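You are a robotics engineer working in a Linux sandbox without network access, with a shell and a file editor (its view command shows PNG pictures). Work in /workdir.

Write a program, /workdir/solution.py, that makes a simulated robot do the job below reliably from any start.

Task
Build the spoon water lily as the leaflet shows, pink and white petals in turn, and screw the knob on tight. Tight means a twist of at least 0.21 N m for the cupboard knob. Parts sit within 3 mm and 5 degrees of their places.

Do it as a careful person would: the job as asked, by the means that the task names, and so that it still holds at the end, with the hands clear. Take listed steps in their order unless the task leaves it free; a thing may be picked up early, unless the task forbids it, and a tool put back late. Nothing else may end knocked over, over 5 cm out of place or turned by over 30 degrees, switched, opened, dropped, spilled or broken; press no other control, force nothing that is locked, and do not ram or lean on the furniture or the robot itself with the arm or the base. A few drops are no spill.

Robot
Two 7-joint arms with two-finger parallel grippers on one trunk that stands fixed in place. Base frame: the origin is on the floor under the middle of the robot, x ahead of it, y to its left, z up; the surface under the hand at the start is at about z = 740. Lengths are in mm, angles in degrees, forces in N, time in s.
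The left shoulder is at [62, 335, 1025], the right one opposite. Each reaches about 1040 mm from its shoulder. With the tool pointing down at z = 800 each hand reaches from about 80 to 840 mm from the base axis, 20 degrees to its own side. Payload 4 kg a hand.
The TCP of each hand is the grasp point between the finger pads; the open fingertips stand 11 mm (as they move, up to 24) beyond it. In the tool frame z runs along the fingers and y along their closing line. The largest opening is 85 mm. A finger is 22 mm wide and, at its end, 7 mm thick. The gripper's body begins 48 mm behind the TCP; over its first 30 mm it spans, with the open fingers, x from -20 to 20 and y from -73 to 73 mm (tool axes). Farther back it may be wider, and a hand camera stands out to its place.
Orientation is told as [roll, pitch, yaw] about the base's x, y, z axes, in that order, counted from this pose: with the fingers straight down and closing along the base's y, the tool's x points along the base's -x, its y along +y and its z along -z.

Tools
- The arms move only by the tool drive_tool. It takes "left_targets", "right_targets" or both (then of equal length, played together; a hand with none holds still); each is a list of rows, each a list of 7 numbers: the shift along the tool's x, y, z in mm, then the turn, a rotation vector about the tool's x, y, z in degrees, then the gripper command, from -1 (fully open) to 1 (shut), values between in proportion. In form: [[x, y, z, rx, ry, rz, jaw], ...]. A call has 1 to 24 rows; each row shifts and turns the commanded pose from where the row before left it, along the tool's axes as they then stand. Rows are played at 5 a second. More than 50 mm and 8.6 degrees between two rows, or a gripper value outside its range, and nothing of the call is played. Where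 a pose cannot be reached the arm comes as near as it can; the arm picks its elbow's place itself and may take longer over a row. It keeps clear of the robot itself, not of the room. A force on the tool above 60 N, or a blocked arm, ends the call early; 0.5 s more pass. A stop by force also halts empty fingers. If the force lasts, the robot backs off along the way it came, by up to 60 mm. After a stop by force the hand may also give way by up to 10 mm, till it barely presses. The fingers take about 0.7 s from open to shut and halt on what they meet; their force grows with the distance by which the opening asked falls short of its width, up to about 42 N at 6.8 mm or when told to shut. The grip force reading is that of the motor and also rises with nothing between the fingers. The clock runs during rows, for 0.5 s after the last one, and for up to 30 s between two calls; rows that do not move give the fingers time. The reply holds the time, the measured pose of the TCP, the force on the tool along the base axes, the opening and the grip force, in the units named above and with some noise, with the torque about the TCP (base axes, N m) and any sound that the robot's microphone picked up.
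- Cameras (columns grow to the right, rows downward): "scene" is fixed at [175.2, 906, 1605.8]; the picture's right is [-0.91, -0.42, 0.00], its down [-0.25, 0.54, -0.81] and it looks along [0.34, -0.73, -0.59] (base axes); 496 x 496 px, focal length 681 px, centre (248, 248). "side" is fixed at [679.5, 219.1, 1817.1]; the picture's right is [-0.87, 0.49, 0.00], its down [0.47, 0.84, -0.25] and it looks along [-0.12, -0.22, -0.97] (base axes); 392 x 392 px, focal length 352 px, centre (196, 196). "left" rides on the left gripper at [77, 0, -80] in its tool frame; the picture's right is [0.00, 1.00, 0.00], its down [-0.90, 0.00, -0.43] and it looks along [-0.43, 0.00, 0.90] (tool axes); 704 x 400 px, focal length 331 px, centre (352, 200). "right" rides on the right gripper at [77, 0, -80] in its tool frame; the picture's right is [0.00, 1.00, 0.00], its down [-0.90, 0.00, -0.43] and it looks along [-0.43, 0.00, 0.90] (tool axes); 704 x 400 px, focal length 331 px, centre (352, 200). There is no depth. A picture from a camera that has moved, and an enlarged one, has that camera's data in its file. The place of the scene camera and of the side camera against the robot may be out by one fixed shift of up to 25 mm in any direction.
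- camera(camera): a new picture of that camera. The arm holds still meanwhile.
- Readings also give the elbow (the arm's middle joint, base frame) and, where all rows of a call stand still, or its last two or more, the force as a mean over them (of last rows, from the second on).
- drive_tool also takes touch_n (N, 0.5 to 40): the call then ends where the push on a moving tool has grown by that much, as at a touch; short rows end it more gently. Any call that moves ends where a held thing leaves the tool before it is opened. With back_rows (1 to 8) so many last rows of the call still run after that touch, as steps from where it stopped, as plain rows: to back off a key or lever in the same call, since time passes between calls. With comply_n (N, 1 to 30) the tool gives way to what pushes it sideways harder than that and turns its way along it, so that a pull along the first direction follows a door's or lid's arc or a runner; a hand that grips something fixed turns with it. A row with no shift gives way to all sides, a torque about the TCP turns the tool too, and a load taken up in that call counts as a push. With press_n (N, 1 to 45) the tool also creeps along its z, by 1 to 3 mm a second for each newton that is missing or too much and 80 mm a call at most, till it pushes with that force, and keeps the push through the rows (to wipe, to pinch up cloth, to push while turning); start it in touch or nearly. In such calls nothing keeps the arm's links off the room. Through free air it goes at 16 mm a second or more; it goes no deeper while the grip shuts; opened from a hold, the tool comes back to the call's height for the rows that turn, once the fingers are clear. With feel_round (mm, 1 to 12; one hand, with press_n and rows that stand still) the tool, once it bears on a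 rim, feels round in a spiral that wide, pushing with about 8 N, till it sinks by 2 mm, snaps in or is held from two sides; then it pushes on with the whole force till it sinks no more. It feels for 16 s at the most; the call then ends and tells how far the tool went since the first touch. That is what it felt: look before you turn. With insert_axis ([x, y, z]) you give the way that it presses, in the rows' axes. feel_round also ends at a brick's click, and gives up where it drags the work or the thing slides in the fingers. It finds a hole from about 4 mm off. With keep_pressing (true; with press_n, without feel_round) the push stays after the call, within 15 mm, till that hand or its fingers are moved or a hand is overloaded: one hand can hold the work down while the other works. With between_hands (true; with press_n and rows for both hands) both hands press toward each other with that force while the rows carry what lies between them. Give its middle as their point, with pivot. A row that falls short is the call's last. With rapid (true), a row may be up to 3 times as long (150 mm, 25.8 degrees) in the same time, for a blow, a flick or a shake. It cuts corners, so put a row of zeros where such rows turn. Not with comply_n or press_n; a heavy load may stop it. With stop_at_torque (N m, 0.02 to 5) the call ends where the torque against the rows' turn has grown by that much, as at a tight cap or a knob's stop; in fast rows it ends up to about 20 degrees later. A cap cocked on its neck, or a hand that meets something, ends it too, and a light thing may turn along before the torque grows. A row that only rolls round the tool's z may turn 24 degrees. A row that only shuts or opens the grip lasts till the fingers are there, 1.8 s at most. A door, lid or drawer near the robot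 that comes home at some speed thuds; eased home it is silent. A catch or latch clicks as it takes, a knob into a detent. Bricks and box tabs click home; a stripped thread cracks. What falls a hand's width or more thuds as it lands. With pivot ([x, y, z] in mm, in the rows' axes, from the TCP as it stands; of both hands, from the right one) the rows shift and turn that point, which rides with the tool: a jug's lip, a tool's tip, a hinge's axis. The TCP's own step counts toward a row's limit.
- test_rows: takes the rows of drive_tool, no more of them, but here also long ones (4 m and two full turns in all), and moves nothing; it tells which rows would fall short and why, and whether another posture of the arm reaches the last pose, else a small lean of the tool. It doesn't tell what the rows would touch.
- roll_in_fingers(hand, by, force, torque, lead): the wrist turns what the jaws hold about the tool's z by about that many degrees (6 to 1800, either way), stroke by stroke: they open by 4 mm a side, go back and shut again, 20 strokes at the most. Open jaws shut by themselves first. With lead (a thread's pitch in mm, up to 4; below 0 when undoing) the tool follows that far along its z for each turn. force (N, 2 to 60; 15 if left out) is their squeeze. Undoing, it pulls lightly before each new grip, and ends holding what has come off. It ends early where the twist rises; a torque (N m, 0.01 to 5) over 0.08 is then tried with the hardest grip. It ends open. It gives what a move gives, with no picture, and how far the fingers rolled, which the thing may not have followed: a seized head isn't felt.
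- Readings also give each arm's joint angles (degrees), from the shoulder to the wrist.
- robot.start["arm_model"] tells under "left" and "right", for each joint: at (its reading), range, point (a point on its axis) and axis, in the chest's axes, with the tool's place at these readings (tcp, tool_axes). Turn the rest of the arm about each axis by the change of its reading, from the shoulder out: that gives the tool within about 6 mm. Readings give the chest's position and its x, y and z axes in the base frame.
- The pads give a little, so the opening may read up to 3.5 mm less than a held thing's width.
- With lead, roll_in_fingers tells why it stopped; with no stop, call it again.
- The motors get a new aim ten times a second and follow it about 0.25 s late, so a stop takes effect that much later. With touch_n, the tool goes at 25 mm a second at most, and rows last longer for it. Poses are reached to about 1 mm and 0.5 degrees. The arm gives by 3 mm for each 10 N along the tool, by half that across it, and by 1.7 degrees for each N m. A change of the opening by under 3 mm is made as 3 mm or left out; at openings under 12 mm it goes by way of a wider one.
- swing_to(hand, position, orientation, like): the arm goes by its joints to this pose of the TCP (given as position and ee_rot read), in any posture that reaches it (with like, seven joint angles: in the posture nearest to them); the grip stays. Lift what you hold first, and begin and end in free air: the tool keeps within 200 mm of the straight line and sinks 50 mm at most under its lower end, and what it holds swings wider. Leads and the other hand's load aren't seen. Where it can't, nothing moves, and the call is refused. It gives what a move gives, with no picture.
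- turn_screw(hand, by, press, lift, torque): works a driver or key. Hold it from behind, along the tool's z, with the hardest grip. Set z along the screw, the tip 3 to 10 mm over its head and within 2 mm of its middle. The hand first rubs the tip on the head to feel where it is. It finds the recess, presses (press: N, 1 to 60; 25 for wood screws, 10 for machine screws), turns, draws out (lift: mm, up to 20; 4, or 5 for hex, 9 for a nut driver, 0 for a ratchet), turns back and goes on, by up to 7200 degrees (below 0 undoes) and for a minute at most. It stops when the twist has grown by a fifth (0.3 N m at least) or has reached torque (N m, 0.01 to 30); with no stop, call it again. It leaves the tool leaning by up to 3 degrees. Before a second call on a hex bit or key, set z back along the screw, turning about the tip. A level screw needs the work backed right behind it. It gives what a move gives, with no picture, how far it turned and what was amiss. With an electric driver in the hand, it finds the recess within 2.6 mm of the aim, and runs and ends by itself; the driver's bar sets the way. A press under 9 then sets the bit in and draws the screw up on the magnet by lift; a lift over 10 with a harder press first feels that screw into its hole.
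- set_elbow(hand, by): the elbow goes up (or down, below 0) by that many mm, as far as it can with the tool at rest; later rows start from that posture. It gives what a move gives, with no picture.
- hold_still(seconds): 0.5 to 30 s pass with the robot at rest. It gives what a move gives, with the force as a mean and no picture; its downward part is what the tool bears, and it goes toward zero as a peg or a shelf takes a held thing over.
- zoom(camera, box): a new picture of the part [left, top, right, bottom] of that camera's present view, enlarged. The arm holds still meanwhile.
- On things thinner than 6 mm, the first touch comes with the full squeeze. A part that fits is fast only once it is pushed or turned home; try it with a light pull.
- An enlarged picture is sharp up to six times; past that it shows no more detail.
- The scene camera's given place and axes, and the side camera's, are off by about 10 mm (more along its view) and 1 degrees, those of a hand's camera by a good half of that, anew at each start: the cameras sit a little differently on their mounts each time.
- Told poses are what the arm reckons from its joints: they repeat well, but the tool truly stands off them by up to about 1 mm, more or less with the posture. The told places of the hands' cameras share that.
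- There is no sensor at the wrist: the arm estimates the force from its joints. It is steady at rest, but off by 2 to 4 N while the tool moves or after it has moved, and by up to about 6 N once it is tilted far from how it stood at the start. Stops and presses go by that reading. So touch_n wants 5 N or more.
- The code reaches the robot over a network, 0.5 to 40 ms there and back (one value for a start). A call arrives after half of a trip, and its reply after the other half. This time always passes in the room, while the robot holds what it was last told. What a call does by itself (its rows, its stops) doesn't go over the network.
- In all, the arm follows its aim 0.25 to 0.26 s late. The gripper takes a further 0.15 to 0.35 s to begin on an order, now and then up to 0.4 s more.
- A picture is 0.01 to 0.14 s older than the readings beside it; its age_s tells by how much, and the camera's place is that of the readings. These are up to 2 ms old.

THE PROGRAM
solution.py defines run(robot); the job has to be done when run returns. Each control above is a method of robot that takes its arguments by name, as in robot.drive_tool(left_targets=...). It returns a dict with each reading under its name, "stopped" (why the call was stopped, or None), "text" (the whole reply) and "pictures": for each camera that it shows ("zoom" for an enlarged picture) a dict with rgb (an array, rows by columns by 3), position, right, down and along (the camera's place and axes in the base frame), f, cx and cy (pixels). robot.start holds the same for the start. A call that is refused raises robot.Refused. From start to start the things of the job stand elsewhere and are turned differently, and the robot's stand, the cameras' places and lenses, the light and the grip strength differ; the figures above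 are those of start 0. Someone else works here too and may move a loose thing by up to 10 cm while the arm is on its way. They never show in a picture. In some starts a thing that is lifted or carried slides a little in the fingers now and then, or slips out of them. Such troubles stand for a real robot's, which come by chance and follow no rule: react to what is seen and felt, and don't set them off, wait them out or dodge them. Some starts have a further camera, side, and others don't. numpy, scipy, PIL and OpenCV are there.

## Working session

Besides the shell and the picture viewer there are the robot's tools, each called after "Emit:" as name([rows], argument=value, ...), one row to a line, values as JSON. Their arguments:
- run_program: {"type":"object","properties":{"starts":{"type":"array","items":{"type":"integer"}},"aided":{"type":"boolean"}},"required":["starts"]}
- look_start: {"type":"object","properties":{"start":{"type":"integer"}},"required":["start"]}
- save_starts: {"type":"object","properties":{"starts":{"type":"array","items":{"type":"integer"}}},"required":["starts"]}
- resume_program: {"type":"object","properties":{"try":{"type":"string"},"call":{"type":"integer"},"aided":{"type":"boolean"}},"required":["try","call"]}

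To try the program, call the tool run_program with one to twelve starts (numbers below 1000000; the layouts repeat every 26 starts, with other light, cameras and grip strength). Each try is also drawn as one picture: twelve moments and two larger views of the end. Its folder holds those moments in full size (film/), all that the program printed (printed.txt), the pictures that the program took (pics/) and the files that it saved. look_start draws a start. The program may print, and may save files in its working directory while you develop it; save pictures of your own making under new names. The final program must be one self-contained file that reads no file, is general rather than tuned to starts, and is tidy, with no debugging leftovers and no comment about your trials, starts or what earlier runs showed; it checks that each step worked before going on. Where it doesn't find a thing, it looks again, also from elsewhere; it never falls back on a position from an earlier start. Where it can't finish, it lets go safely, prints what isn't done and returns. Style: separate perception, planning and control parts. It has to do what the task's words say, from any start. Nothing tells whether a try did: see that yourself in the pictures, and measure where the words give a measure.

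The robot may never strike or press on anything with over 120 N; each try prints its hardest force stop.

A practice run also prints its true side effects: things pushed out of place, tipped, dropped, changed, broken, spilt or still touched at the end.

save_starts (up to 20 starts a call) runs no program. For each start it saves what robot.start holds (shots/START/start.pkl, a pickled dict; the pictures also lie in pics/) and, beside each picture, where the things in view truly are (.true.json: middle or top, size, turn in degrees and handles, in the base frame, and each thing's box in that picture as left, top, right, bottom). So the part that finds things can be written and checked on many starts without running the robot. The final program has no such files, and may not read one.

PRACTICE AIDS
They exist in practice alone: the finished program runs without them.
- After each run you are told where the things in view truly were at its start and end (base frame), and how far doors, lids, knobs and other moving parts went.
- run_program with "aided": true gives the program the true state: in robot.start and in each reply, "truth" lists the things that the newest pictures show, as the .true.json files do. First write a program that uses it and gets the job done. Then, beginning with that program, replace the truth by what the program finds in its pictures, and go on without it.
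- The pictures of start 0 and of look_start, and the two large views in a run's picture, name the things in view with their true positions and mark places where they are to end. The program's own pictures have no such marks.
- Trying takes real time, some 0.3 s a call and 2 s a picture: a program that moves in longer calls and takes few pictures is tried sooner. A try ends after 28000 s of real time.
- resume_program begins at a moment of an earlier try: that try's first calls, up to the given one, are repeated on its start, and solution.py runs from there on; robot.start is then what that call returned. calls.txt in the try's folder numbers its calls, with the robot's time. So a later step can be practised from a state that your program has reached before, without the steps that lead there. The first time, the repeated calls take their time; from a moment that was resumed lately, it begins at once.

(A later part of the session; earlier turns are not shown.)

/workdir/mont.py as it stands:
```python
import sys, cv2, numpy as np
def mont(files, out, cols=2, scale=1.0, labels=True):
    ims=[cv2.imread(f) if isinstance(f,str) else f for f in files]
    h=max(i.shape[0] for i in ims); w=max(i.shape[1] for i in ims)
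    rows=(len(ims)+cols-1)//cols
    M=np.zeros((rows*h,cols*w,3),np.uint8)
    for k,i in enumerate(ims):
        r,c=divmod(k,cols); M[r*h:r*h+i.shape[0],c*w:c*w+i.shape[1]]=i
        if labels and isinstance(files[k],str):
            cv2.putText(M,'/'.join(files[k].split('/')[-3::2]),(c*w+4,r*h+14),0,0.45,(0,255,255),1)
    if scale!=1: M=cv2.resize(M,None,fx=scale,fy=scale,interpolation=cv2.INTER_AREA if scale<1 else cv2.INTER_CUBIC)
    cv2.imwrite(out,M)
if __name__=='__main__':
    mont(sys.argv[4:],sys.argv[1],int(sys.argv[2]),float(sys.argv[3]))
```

View /workdir/v/a.png

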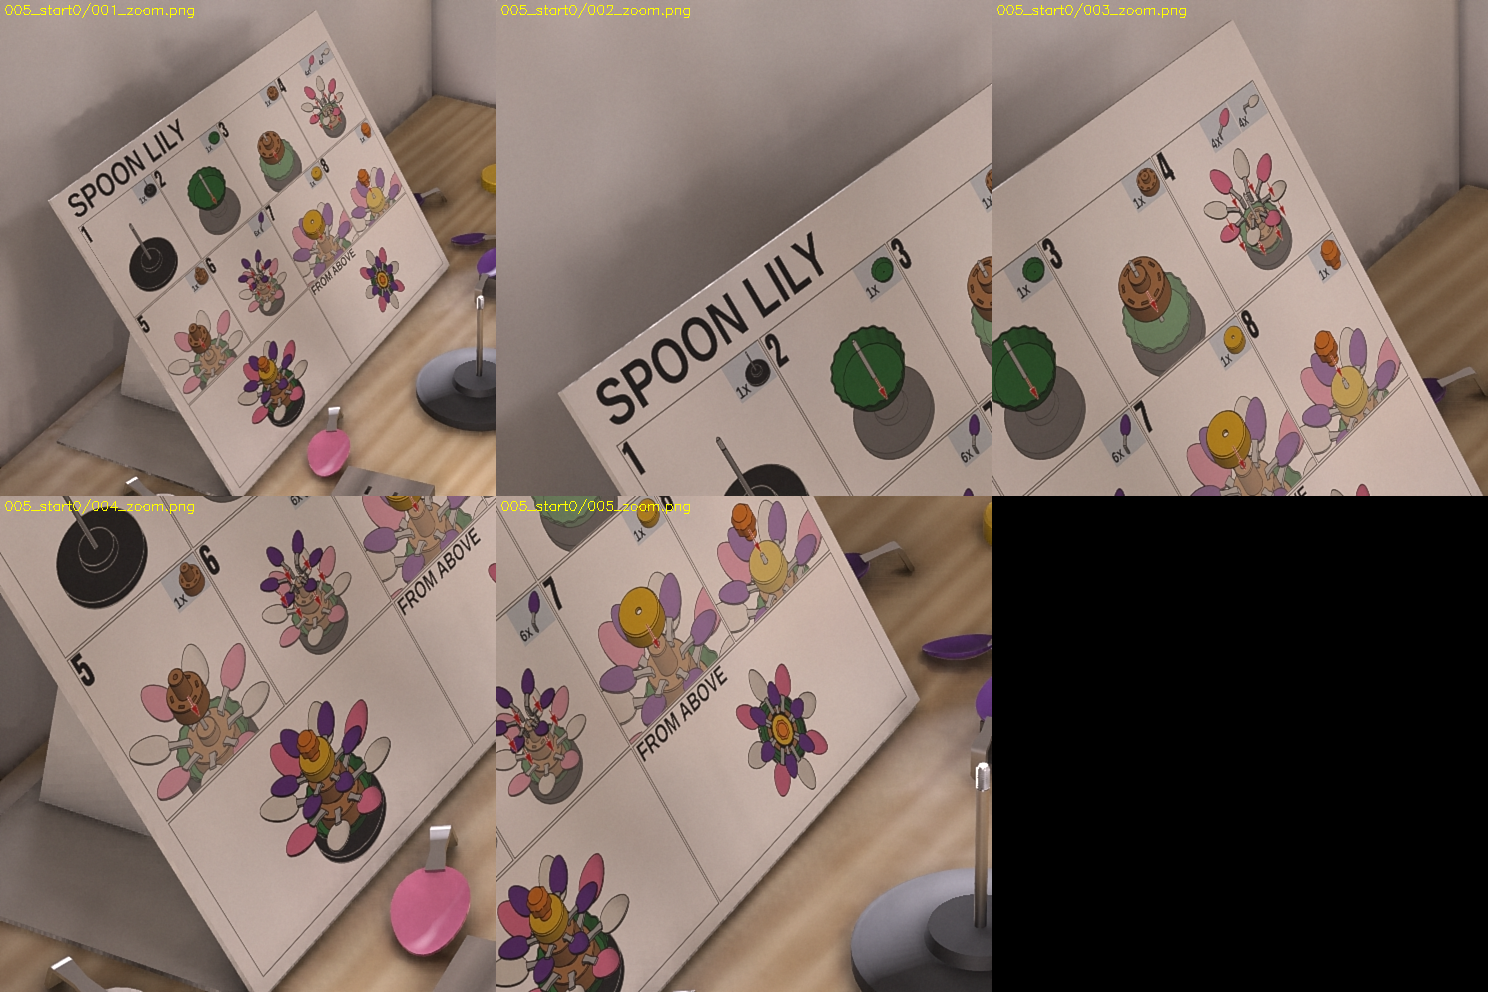

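View /workdir/v/b.png

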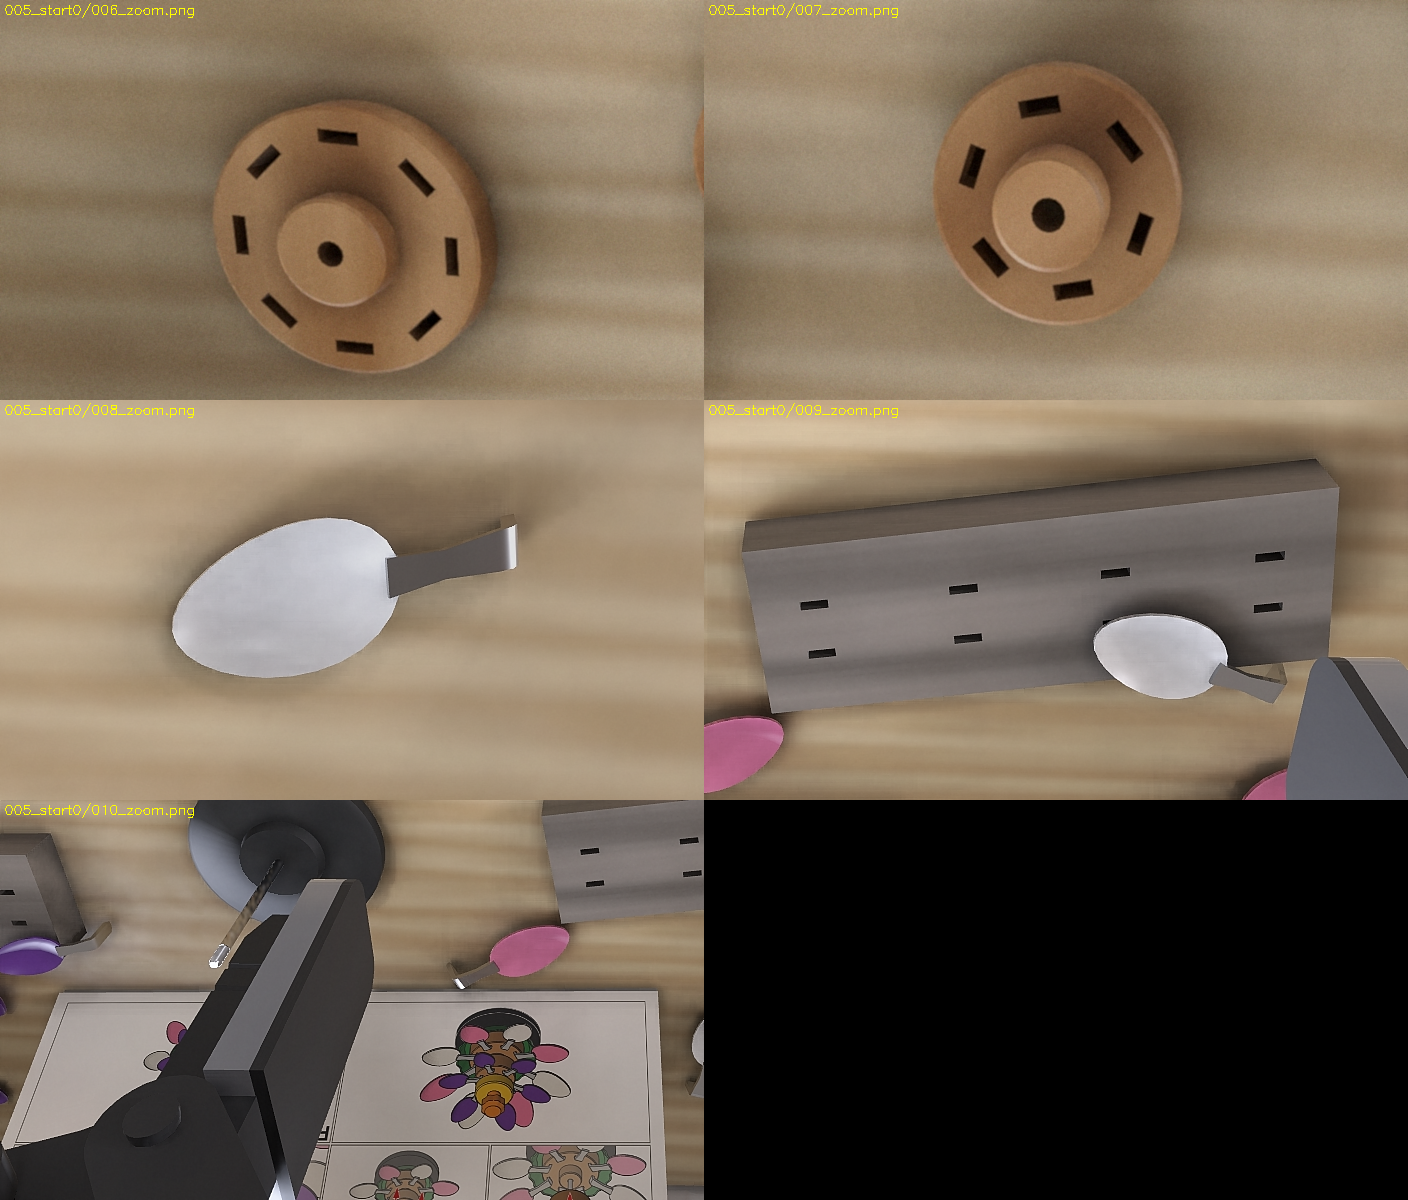

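```bash
cd /workdir; python3 mont.py v/a.png 3 1 shots/{0,1,2,3,4,5,6,7,8}/pics/000_scene.png; python3 mont.py v/b.png 3 1 shots/{9,10,11,12,13,14,15,16,17}/pics/000_scene.png; python3 mont.py v/c.png 3 1 shots/{18,19,20,21,22,23,24,25}/pics/000_scene.png
cat > truth.py <<'EOF'
import json,glob
def truth(s):
    T={}
    for f in glob.glob(f'/workdir/shots/{s}/pics/*.true.json'):
        for t in json.load(open(f))['things']:
            T[(t['name'],tuple(t['centre']))]=t
    return sorted(T.values(),key=lambda t:t['name'])
if __name__=='__main__':
    for s in range(26):
        print('start',s)
        for t in truth(s): print('   ',t['name'],t['centre'],t['size'],t['yaw'],t['tilt'],{k:v for k,v in t.items() if k not in('name','centre','size','yaw','tilt','box','foot_top_z')})
EOF
python3 truth.py > v/truth.txt; grep -v spoon v/truth.txt
```

```text
start 0
    large hub [503.0, -536.0, 756.0] [76.0, 76.0, 32.0] 174.0 0 {}
    lily stand [654.0, -133.0, 795.0] [120.0, 120.0, 111.0] -77.0 0 {}
    small hub [479.0, -406.0, 761.0] [56.0, 56.0, 43.0] -51.0 0 {}
    tart tin [396.0, -260.0, 748.0] [113.0, 113.0, 16.0] -119.0 0 {}
start 1
    large hub [381.0, -159.0, 756.0] [76.0, 76.0, 32.0] 94.0 0 {}
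    lily stand [668.0, -66.0, 795.0] [120.0, 120.0, 111.0] 82.0 0 {}
    small hub [558.0, -384.0, 761.0] [56.0, 56.0, 43.0] -110.0 0 {}
    tart tin [544.0, -219.0, 748.0] [113.0, 113.0, 16.0] -93.0 0 {}
start 2
    large hub [697.0, -465.0, 756.0] [76.0, 76.0, 32.0] 25.0 0 {}
    lily stand [659.0, -71.0, 795.0] [120.0, 120.0, 111.0] -118.0 0 {}
    small hub [551.0, -419.0, 761.0] [56.0, 56.0, 43.0] 43.0 0 {}
    tart tin [523.0, -287.0, 748.0] [113.0, 113.0, 16.0] -90.0 0 {}
start 3
    large hub [481.0, -502.0, 756.0] [76.0, 76.0, 32.0] 8.0 0 {}
    lily stand [387.0, 89.0, 795.0] [120.0, 120.0, 111.0] -146.0 0 {}
    small hub [694.0, -457.0, 761.0] [56.0, 56.0, 43.0] 68.0 0 {}
    tart tin [452.0, -273.0, 748.0] [113.0, 113.0, 16.0] -110.0 0 {}
start 4
    large hub [503.0, -469.0, 756.0] [76.0, 76.0, 32.0] -171.0 0 {}
    lily stand [579.0, -7.0, 795.0] [120.0, 120.0, 111.0] 80.0 0 {}
    small hub [749.0, -467.0, 761.0] [56.0, 56.0, 43.0] -134.0 0 {}
    tart tin [447.0, -316.0, 748.0] [113.0, 113.0, 16.0] 88.0 0 {}
start 5
    large hub [507.0, -406.0, 756.0] [76.0, 76.0, 32.0] -160.0 0 {}
    lily stand [675.0, 0.0, 795.0] [120.0, 120.0, 111.0] -90.0 0 {}
    small hub [715.0, -449.0, 761.0] [56.0, 56.0, 43.0] 133.0 0 {}
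    tart tin [582.0, -219.0, 748.0] [113.0, 113.0, 16.0] -90.0 0 {}
start 6
    large hub [401.0, -381.0, 756.0] [76.0, 76.0, 32.0] 82.0 0 {}
    lily stand [622.0, 75.0, 795.0] [120.0, 120.0, 111.0] -106.0 0 {}
    small hub [606.0, -447.0, 761.0] [56.0, 56.0, 43.0] -10.0 0 {}
    tart tin [520.0, -130.0, 748.0] [113.0, 113.0, 16.0] 127.0 0 {}
start 7
    large hub [388.0, -333.0, 756.0] [76.0, 76.0, 32.0] -131.0 0 {}
    lily stand [639.0, 61.0, 795.0] [120.0, 120.0, 111.0] -88.0 0 {}
    small hub [528.0, -447.0, 761.0] [56.0, 56.0, 43.0] 143.0 0 {}
    tart tin [398.0, 117.0, 748.0] [113.0, 113.0, 16.0] 159.0 0 {}
start 8
    large hub [560.0, -371.0, 756.0] [76.0, 76.0, 32.0] 55.0 0 {}
    lily stand [612.0, 20.0, 795.0] [120.0, 120.0, 111.0] 176.0 0 {}
    small hub [418.0, -166.0, 761.0] [56.0, 56.0, 43.0] 73.0 0 {}
    tart tin [586.0, -238.0, 748.0] [113.0, 113.0, 16.0] -85.0 0 {}
start 9
    large hub [590.0, -421.0, 756.0] [76.0, 76.0, 32.0] -101.0 0 {}
    lily stand [490.0, -52.0, 795.0] [120.0, 120.0, 111.0] 85.0 0 {}
    small hub [539.0, -537.0, 761.0] [56.0, 56.0, 43.0] -179.0 0 {}
    tart tin [563.0, -292.0, 748.0] [113.0, 113.0, 16.0] -83.0 0 {}
start 10
    large hub [536.0, -389.0, 756.0] [76.0, 76.0, 32.0] -91.0 0 {}
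    lily stand [443.0, 15.0, 795.0] [120.0, 120.0, 111.0] 157.0 0 {}
    small hub [666.0, -455.0, 761.0] [56.0, 56.0, 43.0] -153.0 0 {}
    tart tin [514.0, -272.0, 748.0] [113.0, 113.0, 16.0] -93.0 0 {}
start 11
    large hub [416.0, -201.0, 756.0] [76.0, 76.0, 32.0] 19.0 0 {}
    lily stand [746.0, 124.0, 795.0] [120.0, 120.0, 111.0] 2.0 0 {}
    small hub [852.0, -400.0, 761.0] [56.0, 56.0, 43.0] 164.0 0 {}
    tart tin [600.0, -129.0, 748.0] [113.0, 113.0, 16.0] 9.0 0 {}
start 12
    large hub [440.0, -551.0, 756.0] [76.0, 76.0, 32.0] 21.0 0 {}
    lily stand [601.0, -194.0, 795.0] [120.0, 120.0, 111.0] -3.0 0 {}
    small hub [616.0, -539.0, 761.0] [56.0, 56.0, 43.0] 148.0 0 {}
    tart tin [470.0, -384.0, 748.0] [113.0, 113.0, 16.0] 10.0 0 {}
start 13
    large hub [604.0, -484.0, 756.0] [76.0, 76.0, 32.0] -134.0 0 {}
    lily stand [643.0, 11.0, 795.0] [120.0, 120.0, 111.0] -98.0 0 {}
    small hub [598.0, -369.0, 761.0] [56.0, 56.0, 43.0] 56.0 0 {}
    tart tin [509.0, -223.0, 748.0] [113.0, 113.0, 16.0] -92.0 0 {}
start 14
    large hub [338.0, -235.0, 756.0] [76.0, 76.0, 32.0] -53.0 0 {}
    lily stand [611.0, -191.0, 795.0] [120.0, 120.0, 111.0] 129.0 0 {}
    small hub [692.0, -545.0, 761.0] [56.0, 56.0, 43.0] 179.0 0 {}
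    tart tin [515.0, -355.0, 748.0] [113.0, 113.0, 16.0] -175.0 0 {}
start 15
    large hub [837.0, -414.0, 756.0] [76.0, 76.0, 32.0] 179.0 0 {}
    lily stand [390.0, 117.0, 795.0] [120.0, 120.0, 111.0] 82.0 0 {}
    small hub [533.0, -379.0, 761.0] [56.0, 56.0, 43.0] 139.0 0 {}
    tart tin [536.0, -223.0, 748.0] [113.0, 113.0, 16.0] -86.0 0 {}
start 16
    large hub [525.0, -450.0, 756.0] [76.0, 76.0, 32.0] -90.0 0 {}
    lily stand [654.0, -153.0, 795.0] [120.0, 120.0, 111.0] 96.0 0 {}
    small hub [427.0, -352.0, 761.0] [56.0, 56.0, 43.0] -42.0 0 {}
    tart tin [470.0, -207.0, 748.0] [113.0, 113.0, 16.0] -179.0 0 {}
start 17
    large hub [532.0, -373.0, 756.0] [76.0, 76.0, 32.0] -97.0 0 {}
    lily stand [695.0, 75.0, 795.0] [120.0, 120.0, 111.0] -80.0 0 {}
    small hub [415.0, -148.0, 761.0] [56.0, 56.0, 43.0] -2.0 0 {}
    tart tin [540.0, -249.0, 748.0] [113.0, 113.0, 16.0] -96.0 0 {}
start 18
    large hub [420.0, -391.0, 756.0] [76.0, 76.0, 32.0] -37.0 0 {}
    lily stand [553.0, 46.0, 795.0] [120.0, 120.0, 111.0] 86.0 0 {}
    small hub [601.0, -454.0, 761.0] [56.0, 56.0, 43.0] 6.0 0 {}
    tart tin [572.0, -273.0, 748.0] [113.0, 113.0, 16.0] -93.0 0 {}
start 19
    large hub [407.0, -15.0, 756.0] [76.0, 76.0, 32.0] 76.0 0 {}
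    lily stand [625.0, 50.0, 795.0] [120.0, 120.0, 111.0] -90.0 0 {}
    small hub [498.0, -154.0, 761.0] [56.0, 56.0, 43.0] -60.0 0 {}
    tart tin [324.0, -217.0, 748.0] [113.0, 113.0, 16.0] -149.0 0 {}
start 20
    large hub [361.0, -374.0, 756.0] [76.0, 76.0, 32.0] -57.0 0 {}
    lily stand [672.0, -33.0, 795.0] [120.0, 120.0, 111.0] -114.0 0 {}
    small hub [691.0, -492.0, 761.0] [56.0, 56.0, 43.0] -66.0 0 {}
    tart tin [565.0, -278.0, 748.0] [113.0, 113.0, 16.0] 94.0 0 {}
start 21
    large hub [528.0, -473.0, 756.0] [76.0, 76.0, 32.0] 87.0 0 {}
    lily stand [625.0, -50.0, 795.0] [120.0, 120.0, 111.0] -90.0 0 {}
    small hub [627.0, -484.0, 761.0] [56.0, 56.0, 43.0] -86.0 0 {}
    tart tin [479.0, -286.0, 748.0] [113.0, 113.0, 16.0] 61.0 0 {}
start 22
    large hub [395.0, -379.0, 756.0] [76.0, 76.0, 32.0] -140.0 0 {}
    lily stand [620.0, 2.0, 795.0] [120.0, 120.0, 111.0] -93.0 0 {}
    small hub [879.0, -342.0, 761.0] [56.0, 56.0, 43.0] -75.0 0 {}
    tart tin [412.0, -213.0, 748.0] [113.0, 113.0, 16.0] 140.0 0 {}
start 23
    large hub [483.0, -309.0, 756.0] [76.0, 76.0, 32.0] -99.0 0 {}
    lily stand [389.0, 67.0, 795.0] [120.0, 120.0, 111.0] 58.0 0 {}
    small hub [818.0, -313.0, 761.0] [56.0, 56.0, 43.0] -121.0 0 {}
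    tart tin [488.0, -168.0, 748.0] [113.0, 113.0, 16.0] -108.0 0 {}
start 24
    large hub [571.0, -484.0, 756.0] [76.0, 76.0, 32.0] 173.0 0 {}
    lily stand [649.0, 18.0, 795.0] [120.0, 120.0, 111.0] -128.0 0 {}
    small hub [895.0, -277.0, 761.0] [56.0, 56.0, 43.0] -165.0 0 {}
    tart tin [465.0, -212.0, 748.0] [113.0, 113.0, 16.0] 92.0 0 {}
start 25
    large hub [454.0, -316.0, 756.0] [76.0, 76.0, 32.0] 22.0 0 {}
    lily stand [593.0, -8.0, 795.0] [120.0, 120.0, 111.0] -177.0 0 {}
    small hub [671.0, -419.0, 761.0] [56.0, 56.0, 43.0] 46.0 0 {}
    tart tin [380.0, -110.0, 748.0] [113.0, 113.0, 16.0] -69.0 0 {}
```

View /workdir/v/a.png

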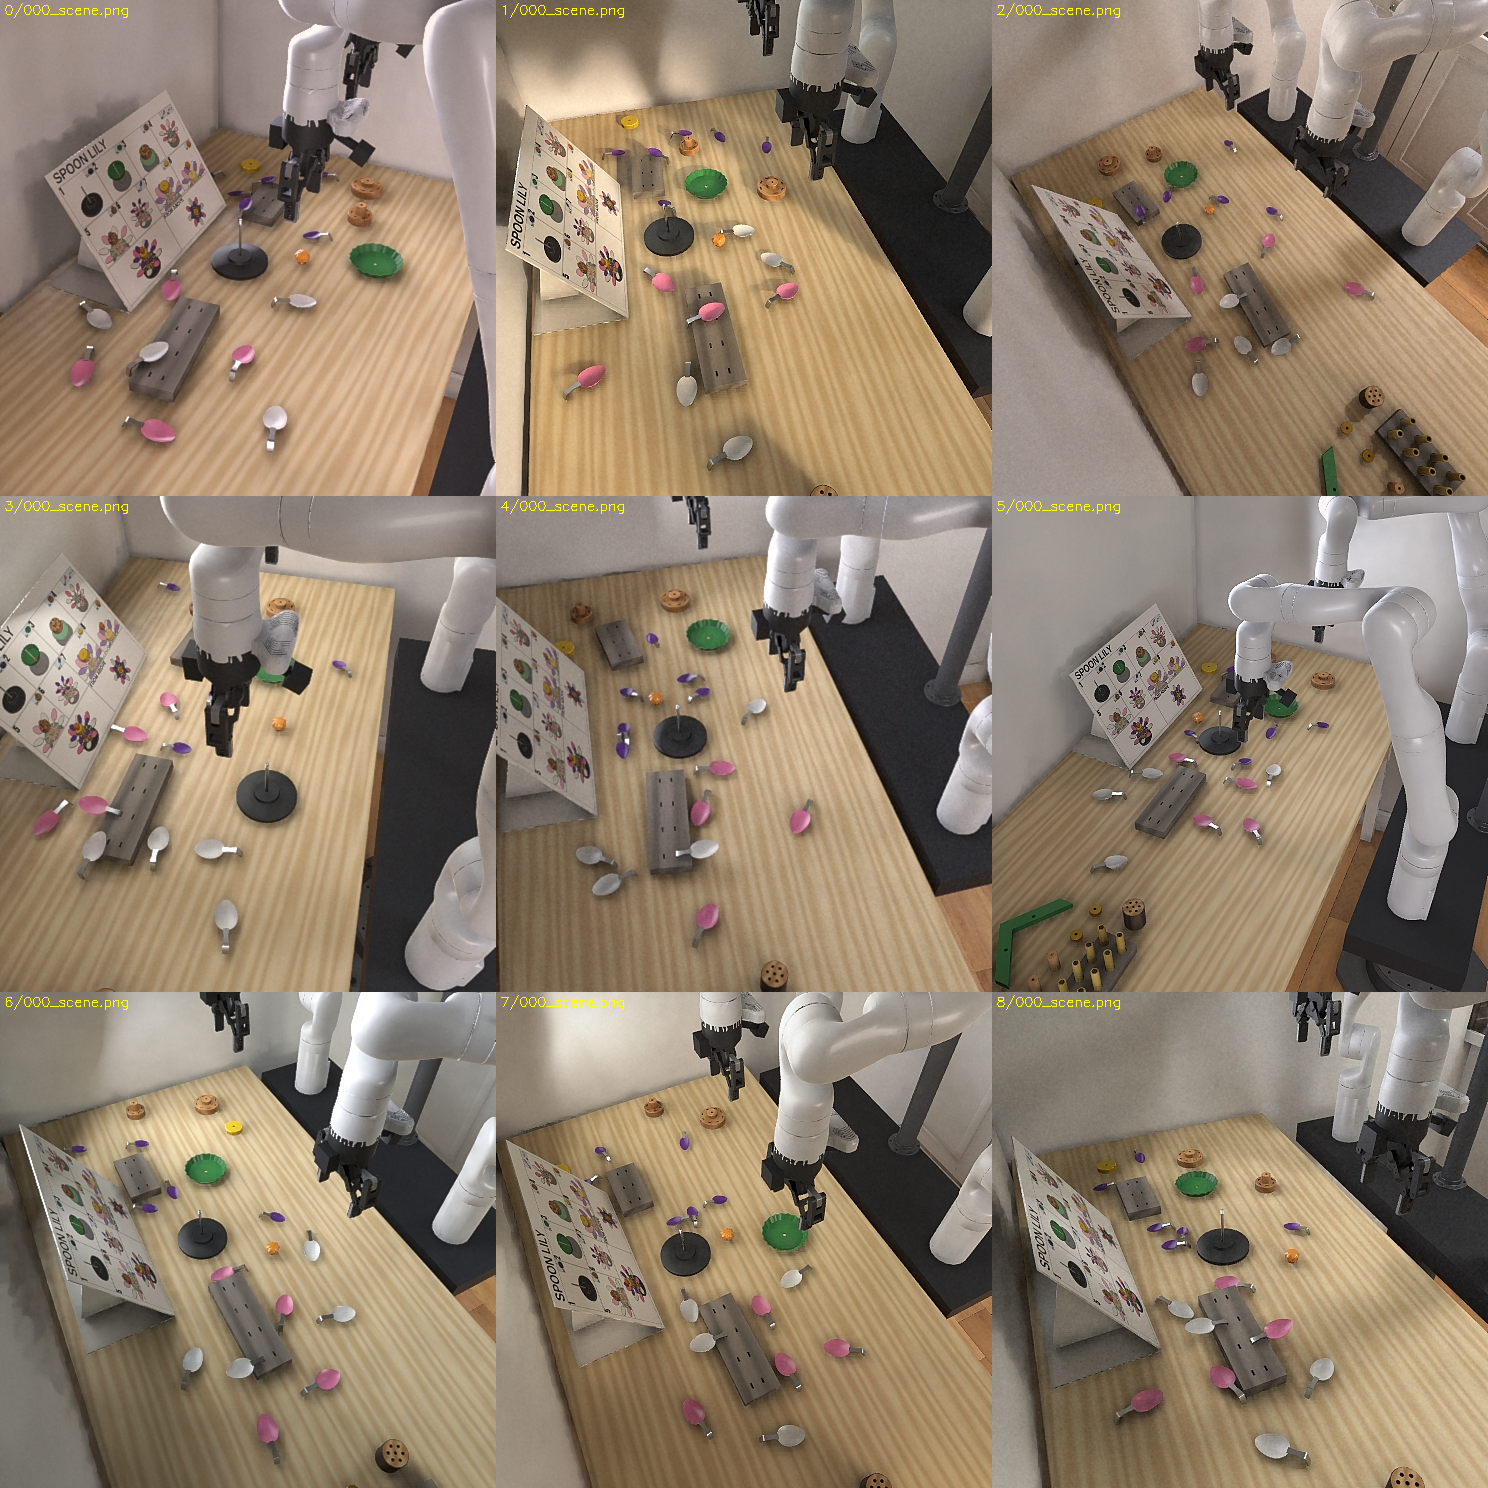

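View /workdir/v/b.png

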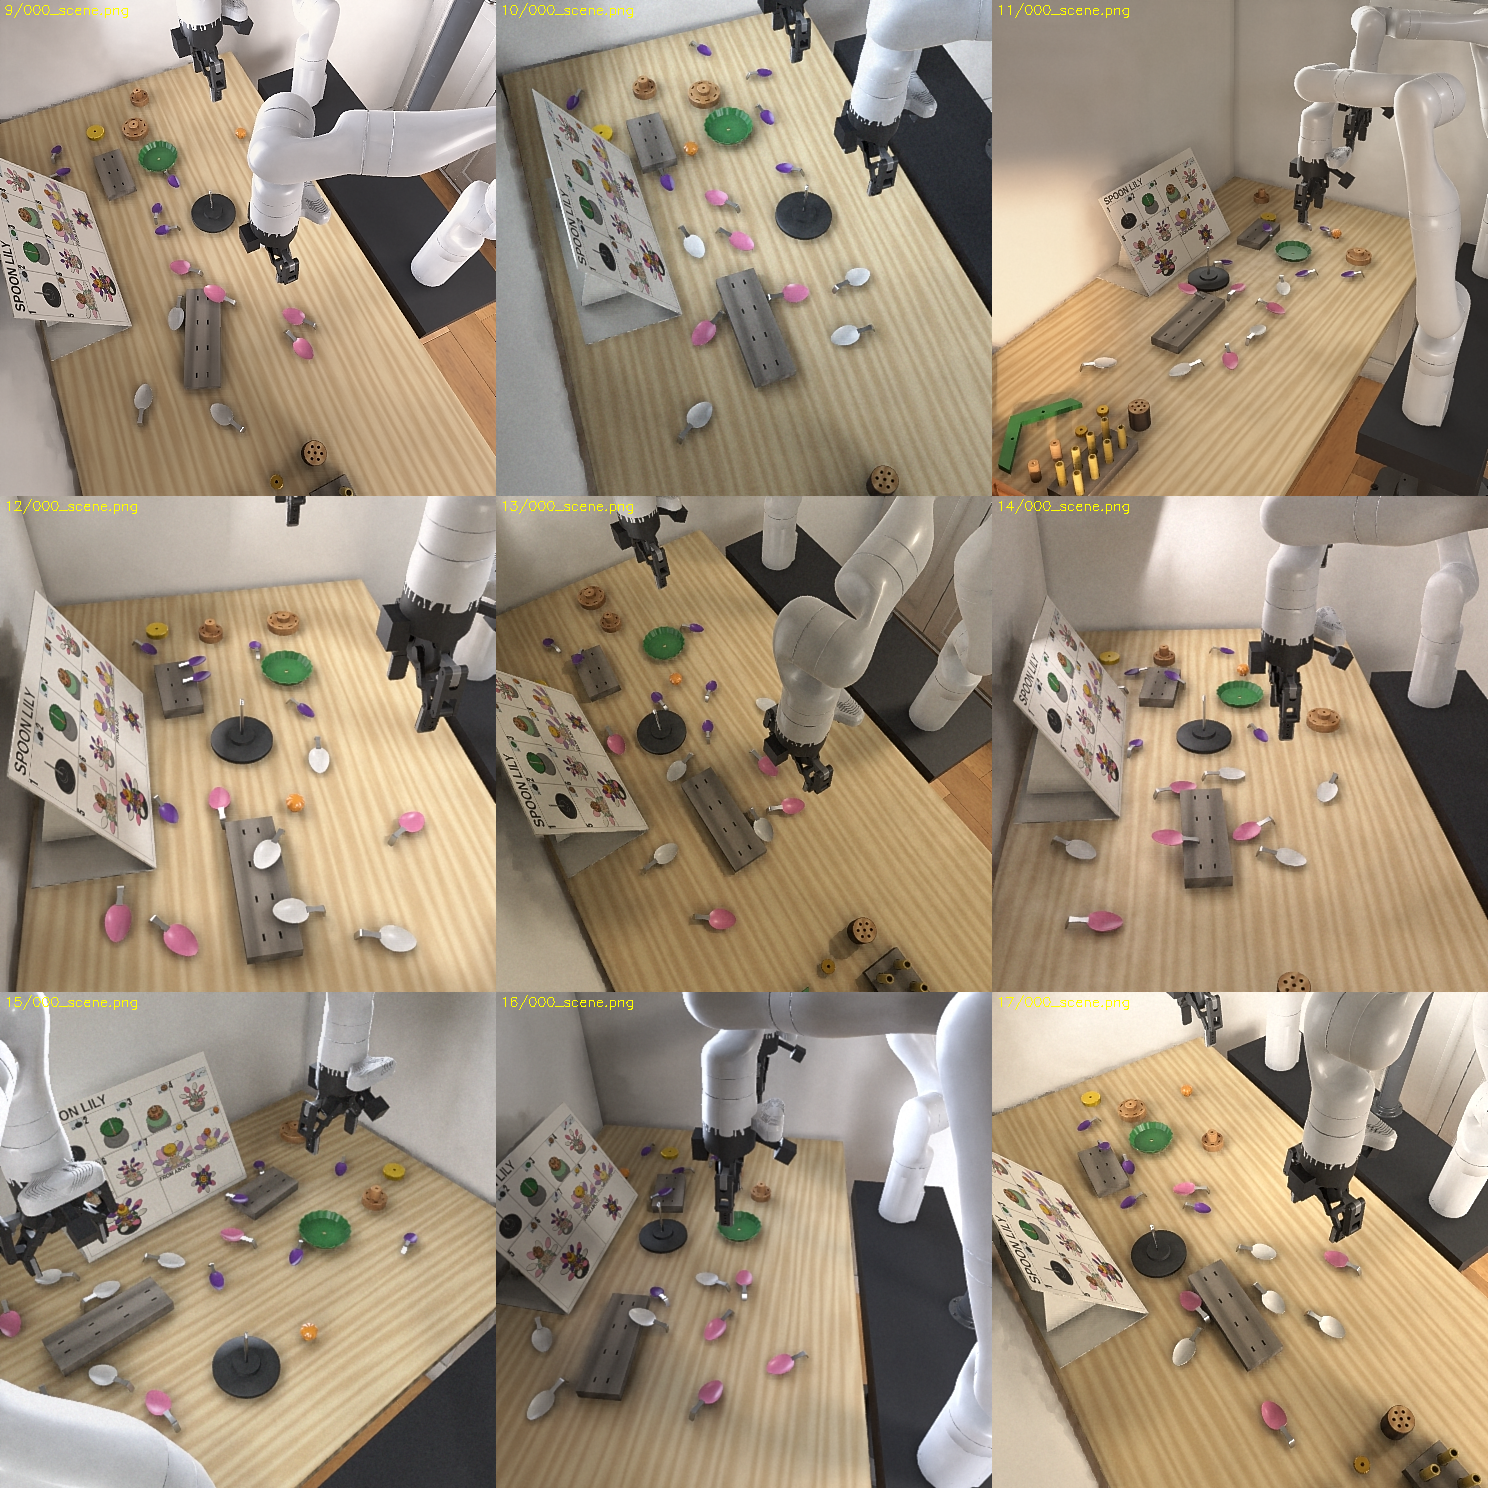

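View /workdir/v/c.png

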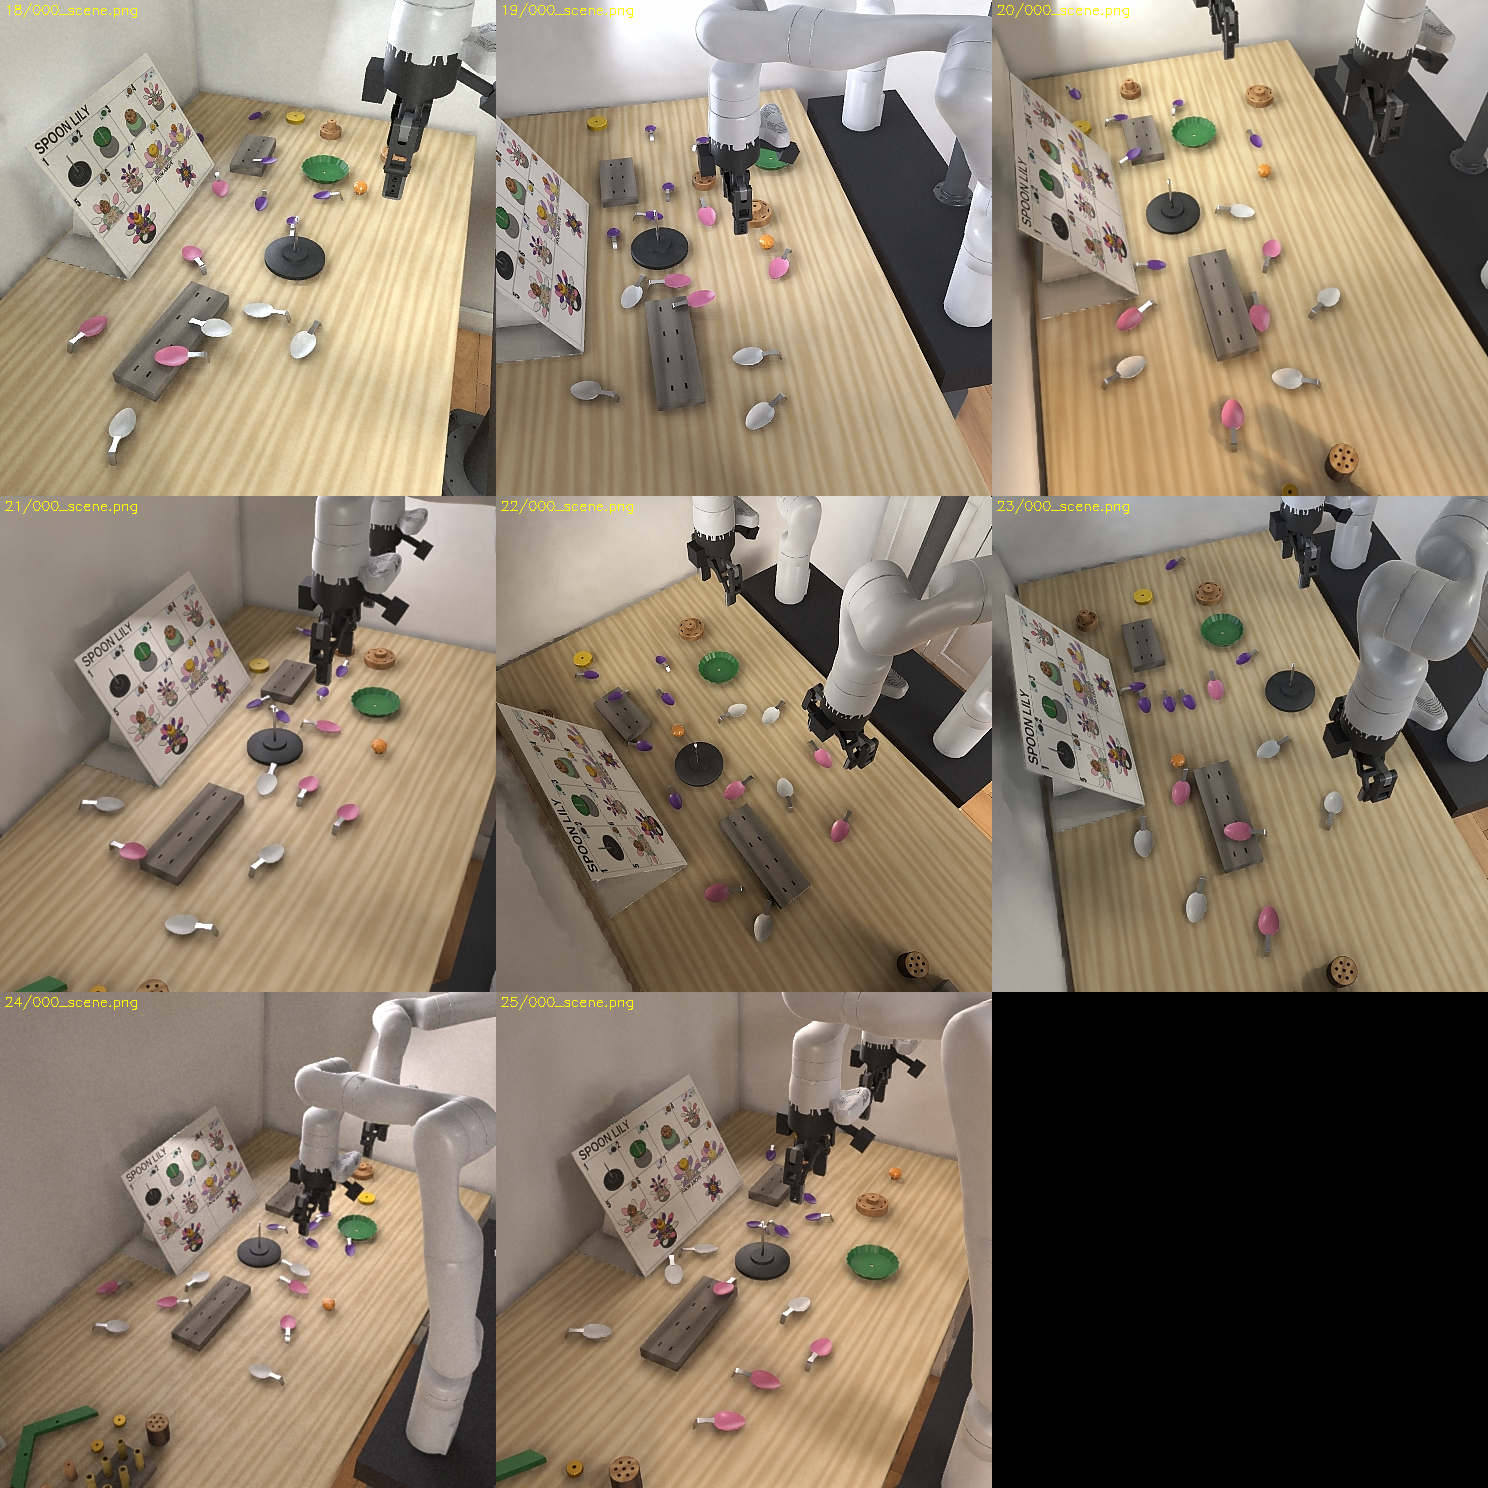

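```bash
cd /workdir; python3 - <<'EOF'
from truth import truth
import collections
C=collections.Counter()
for s in range(26):
    T=truth(s)
    print(s,' '.join(f"{t['name'][0]}({t['centre'][0]:.0f},{t['centre'][1]:.0f},{t['centre'][2]:.0f} y{t['yaw']:.0f} t{t['tilt']})" for t in T if 'spoon' in t['name']))
    for t in T:
        if 'spoon' in t['name']: C[(t['name'],t['centre'][2],t['tilt'],tuple(t['size']))]+=1
for k in sorted(C): print(k,C[k])
EOF
```

```text
0 s(414,233,743 y-74 t23) s(589,327,743 y-172 t23) s(501,-61,743 y-147 t23) s(524,128,743 y-85 t23) s(662,211,763 y-110 t14) s(759,260,743 y110 t23) s(822,147,743 y163 t23) s(736,2,743 y116 t24) t(729,-423,760 y-156 t1) t(721,-294,760 y-86 t1) t(868,-415,742 y50 t28) t(768,-370,742 y12 t30)
1 s(442,81,743 y-51 t23) s(460,168,743 y-156 t23) s(508,-35,743 y177 t23) s(634,187,763 y-167 t14) s(696,311,743 y75 t23) s(884,260,743 y-152 t23) s(650,456,743 y-166 t24) s(712,57,743 y130 t24) t(656,-166,742 y-58 t30) t(568,-456,742 y-175 t28) t(769,-410,742 y-166 t28) t(337,-342,742 y70 t28)
2 s(605,354,743 y-7 t23) s(781,222,743 y-26 t23) s(698,305,743 y-89 t23) s(693,61,743 y68 t23) s(833,288,743 y61 t23) s(344,362,743 y-61 t23) s(648,181,767 y-8 t4) s(461,92,743 y-148 t23) t(369,17,742 y-82 t28) t(479,-132,742 y132 t28) t(710,-213,760 y-106 t1) t(926,-342,742 y-126 t28)
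3 s(397,357,743 y-73 t24) s(715,1,743 y177 t23) s(446,227,743 y5 t23) s(774,233,743 y66 t23) s(660,295,761 y-101 t1) s(682,205,767 y0 t4) s(557,247,743 y-81 t23) s(653,-102,743 y-51 t23) t(565,-146,742 y-98 t28) t(669,-365,760 y131 t3) t(290,-311,742 y-45 t28) t(635,-443,742 y-171 t30)
4 s(605,303,767 y173 t4) s(377,258,743 y48 t23) s(402,-43,743 y-137 t23) s(569,190,743 y64 t24) s(767,318,743 y13 t23) s(526,100,743 y174 t23) s(795,258,743 y-37 t23) s(622,441,743 y-126 t23) t(584,-336,750 y-77 t167) t(708,-11,742 y94 t30) t(520,-179,742 y-12 t28) t(665,-158,742 y-47 t28)
5 s(836,322,743 y16 t23) s(563,308,743 y-18 t23) s(488,72,743 y-82 t23) s(552,139,743 y-167 t23) s(713,517,743 y-129 t23) s(454,279,743 y-45 t23) s(793,213,743 y-150 t23) s(730,121,743 y-4 t23) t(581,65,742 y-118 t28) t(445,-181,742 y-139 t28) t(757,15,742 y-29 t29) t(785,-303,760 y-127 t1)
6 s(400,213,743 y65 t23) s(549,337,743 y-129 t23) s(777,358,743 y-133 t23) s(563,505,743 y-179 t23) s(682,415,767 y0 t4) s(609,195,744 y-6 t27) s(453,398,743 y169 t23) s(701,546,743 y-101 t23) t(440,95,742 y144 t28) t(715,-76,742 y154 t28) t(839,-236,742 y-22 t28) t(631,-108,742 y87 t30)
7 s(632,523,743 y160 t23) s(558,419,743 y-89 t23) s(431,233,743 y8 t23) s(542,279,743 y-90 t23) s(686,187,743 y84 t23) s(762,420,743 y-79 t23) s(682,295,767 y0 t4) s(429,431,743 y-38 t23) t(719,-345,742 y-75 t28) t(579,-34,742 y-97 t30) t(495,-289,742 y73 t30) t(510,-50,742 y178 t28)
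8 s(586,405,743 y-145 t23) s(628,305,767 y180 t4) s(702,498,743 y-47 t23) s(635,145,743 y-44 t24) s(770,156,743 y124 t24) s(735,357,743 y-75 t24) s(732,245,767 y0 t4) s(886,341,743 y-164 t23) t(682,-53,742 y-106 t30) t(690,-446,742 y98 t30) t(810,-321,742 y-15 t28) t(426,27,742 y-54 t28)
9 s(818,337,743 y-115 t23) s(449,360,743 y109 t23) s(413,54,743 y93 t23) s(570,183,761 y-47 t1) s(661,439,743 y-63 t24) s(418,309,743 y-53 t23) s(675,171,743 y59 t24) s(616,74,743 y-43 t23) t(621,-54,742 y-18 t28) t(554,-206,742 y110 t30) t(830,-432,742 y-115 t28) t(926,-324,742 y-150 t30)
10 s(457,303,743 y-4 t23) s(712,198,743 y30 t23) s(413,195,743 y-167 t23) s(594,-77,743 y-53 t23) s(794,366,743 y-146 t23) s(545,182,743 y177 t24) s(688,-2,743 y104 t23) s(600,22,743 y132 t23) t(693,-178,742 y100 t28) t(387,-413,742 y180 t28) t(830,-481,742 y47 t28) t(425,-109,742 y-40 t28)
11 s(510,283,743 y-90 t23) s(648,141,743 y-89 t23) s(546,50,743 y123 t23) s(522,392,743 y129 t23) s(779,574,743 y-131 t23) s(530,160,743 y176 t23) s(588,480,743 y56 t23) s(732,235,767 y0 t4) t(639,-307,742 y-34 t28) t(712,-178,760 y-42 t4) t(513,-41,742 y33 t28) t(754,34,742 y-123 t28)
12 s(464,234,743 y164 t23) s(664,-41,743 y-93 t24) s(581,181,761 y2 t1) s(364,56,743 y-147 t23) s(600,69,763 y51 t14) s(842,127,743 y83 t23) s(466,-131,743 y78 t23) s(767,175,743 y135 t23) t(761,-53,742 y121 t28) t(668,-359,765 y-176 t3) t(672,-410,765 y-176 t3) t(470,-260,742 y128 t30)
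13 s(570,334,743 y91 t24) s(759,446,743 y142 t23) s(793,280,743 y-173 t23) s(481,214,743 y102 t23) s(379,101,743 y-67 t23) s(502,334,743 y158 t23) s(649,118,743 y17 t23) s(750,-34,743 y90 t23) t(481,-28,742 y-137 t28) t(766,-389,742 y-73 t28) t(604,-71,742 y-89 t30) t(547,71,742 y-119 t28)
14 s(500,185,743 y162 t23) s(813,307,743 y-180 t23) s(581,-50,743 y-173 t23) s(538,112,743 y26 t23) s(374,3,743 y59 t23) s(682,155,767 y0 t4) s(860,138,743 y152 t23) s(679,-10,743 y-160 t23) t(493,-198,742 y120 t28) t(761,-160,742 y-111 t28) t(811,-397,742 y-19 t28) t(540,-583,742 y176 t28)
15 s(519,312,743 y25 t23) s(753,395,743 y167 t23) s(693,236,743 y-85 t23) s(638,-67,743 y19 t23) s(687,91,743 y-136 t23) s(540,415,743 y175 t23) s(785,280,743 y49 t23) s(414,275,743 y-1 t23) t(667,-411,742 y120 t30) t(587,35,742 y160 t28) t(400,-337,742 y-70 t28) t(721,-129,760 y-164 t3)
16 s(828,166,743 y123 t23) s(329,172,743 y30 t23) s(616,120,760 y-9 t3) s(436,-18,743 y-83 t23) s(756,299,743 y65 t23) s(474,267,743 y-117 t23) s(506,-15,743 y-23 t23) s(473,99,743 y60 t23) t(615,38,742 y-44 t28) t(507,-357,742 y40 t28) t(663,-436,742 y3 t28) t(691,-293,761 y-146 t5)
17 s(563,297,743 y99 t23) s(381,320,743 y-71 t23) s(504,407,743 y113 t23) s(543,-41,743 y-40 t23) s(518,191,743 y136 t23) s(697,230,743 y-84 t23) s(750,295,743 y23 t23) s(694,508,743 y-92 t23) t(561,13,742 y137 t28) t(650,-393,742 y0 t28) t(658,-277,760 y91 t1) t(672,-90,742 y0 t28)
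18 s(558,204,743 y4 t24) s(834,352,743 y-101 t23) s(631,287,767 y172 t4) s(788,-131,743 y122 t23) s(475,236,743 y77 t23) s(650,356,763 y23 t14) s(684,498,743 y-78 t24) s(737,117,743 y-41 t23) t(710,-227,765 y-176 t3) t(539,-175,742 y10 t28) t(675,-109,742 y97 t28) t(810,-482,742 y44 t28)
19 s(492,480,743 y31 t23) s(618,155,743 y-177 t23) s(483,366,743 y-8 t23) s(578,235,767 y180 t4) s(773,387,743 y-27 t23) s(385,145,743 y53 t23) s(685,164,743 y59 t23) s(513,-44,743 y93 t23) t(717,-2,742 y-89 t28) t(640,-54,742 y174 t28) t(585,-137,742 y-99 t28) t(484,-308,742 y-128 t28)
20 s(545,417,743 y-28 t23) s(567,261,743 y86 t23) s(437,279,743 y-149 t23) s(502,139,743 y-122 t23) s(837,316,743 y-156 t23) s(675,461,743 y-103 t23) s(540,2,743 y161 t23) s(794,205,743 y24 t23) t(749,98,742 y171 t30) t(425,-220,742 y102 t28) t(842,-533,742 y114 t28) t(734,-216,760 y-161 t1)
21 s(507,248,743 y-103 t23) s(512,50,743 y-87 t23) s(593,52,743 y96 t24) s(562,-153,743 y-166 t23) s(556,427,743 y11 t23) s(734,341,756 y173 t6) s(857,254,743 y-152 t23) s(417,93,743 y-96 t23) t(723,-183,742 y50 t30) t(608,-280,750 y-84 t167) t(597,-398,742 y90 t28) t(665,-159,742 y155 t28)
22 s(710,386,743 y39 t23) s(361,157,743 y87 t23) s(467,-70,743 y179 t23) s(440,330,743 y23 t23) s(497,193,743 y-114 t23) s(746,291,743 y-28 t23) s(375,-8,743 y14 t23) s(576,112,743 y1 t23) t(717,39,742 y79 t28) t(722,-410,742 y148 t28) t(686,-282,760 y8 t2) t(584,-221,742 y102 t28)
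23 s(479,203,743 y12 t23) s(625,568,743 y-113 t23) s(418,384,743 y-125 t23) s(557,-8,743 y84 t23) s(733,471,743 y61 t23) s(607,381,763 y-20 t14) s(804,315,743 y78 t23) s(701,232,743 y63 t23) t(750,-60,742 y-172 t28) t(452,-66,742 y15 t28) t(732,-16,742 y92 t28) t(633,10,742 y105 t28)
24 s(421,373,743 y-1 t23) s(894,327,743 y50 t23) s(537,27,743 y180 t23) s(730,296,743 y25 t23) s(812,442,743 y-145 t23) s(449,223,743 y-62 t23) s(728,199,743 y-96 t23) s(509,88,743 y178 t23) t(638,-383,742 y16 t28) t(448,-129,742 y123 t30) t(658,-98,742 y2 t28) t(575,-216,742 y-104 t28)
25 s(467,97,743 y-101 t23) s(380,184,743 y-93 t23) s(733,30,743 y-137 t24) s(610,123,761 y93 t1) s(790,343,743 y-145 t23) s(464,406,743 y-145 t23) s(746,110,743 y129 t23) s(454,292,743 y-168 t23) t(777,-424,742 y109 t28) t(657,-112,742 y-13 t28) t(546,-212,742 y18 t28) t(613,-126,742 y162 t28)
('soup spoon', 743.0, 23, (82.0, 38.0, 40.0)) 168
('soup spoon', 743.0, 24, (82.0, 38.0, 40.0)) 17
('soup spoon', 744.0, 27, (82.0, 38.0, 40.0)) 1
('soup spoon', 756.0, 6, (82.0, 38.0, 40.0)) 1
('soup spoon', 760.0, 3, (82.0, 38.0, 40.0)) 1
('soup spoon', 761.0, 1, (82.0, 38.0, 40.0)) 4
('soup spoon', 763.0, 14, (82.0, 38.0, 40.0)) 5
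('soup spoon', 767.0, 4, (82.0, 38.0, 40.0)) 11
('teaspoon', 742.0, 28, (60.0, 28.0, 35.0)) 70
('teaspoon', 742.0, 29, (60.0, 28.0, 35.0)) 1
('teaspoon', 742.0, 30, (60.0, 28.0, 35.0)) 17
('teaspoon', 750.0, 167, (60.0, 28.0, 35.0)) 2
('teaspoon', 760.0, 1, (60.0, 28.0, 35.0)) 6
('teaspoon', 760.0, 2, (60.0, 28.0, 35.0)) 1
('teaspoon', 760.0, 3, (60.0, 28.0, 35.0)) 2
('teaspoon', 760.0, 4, (60.0, 28.0, 35.0)) 1
('teaspoon', 761.0, 5, (60.0, 28.0, 35.0)) 1
('teaspoon', 765.0, 3, (60.0, 28.0, 35.0)) 3
```

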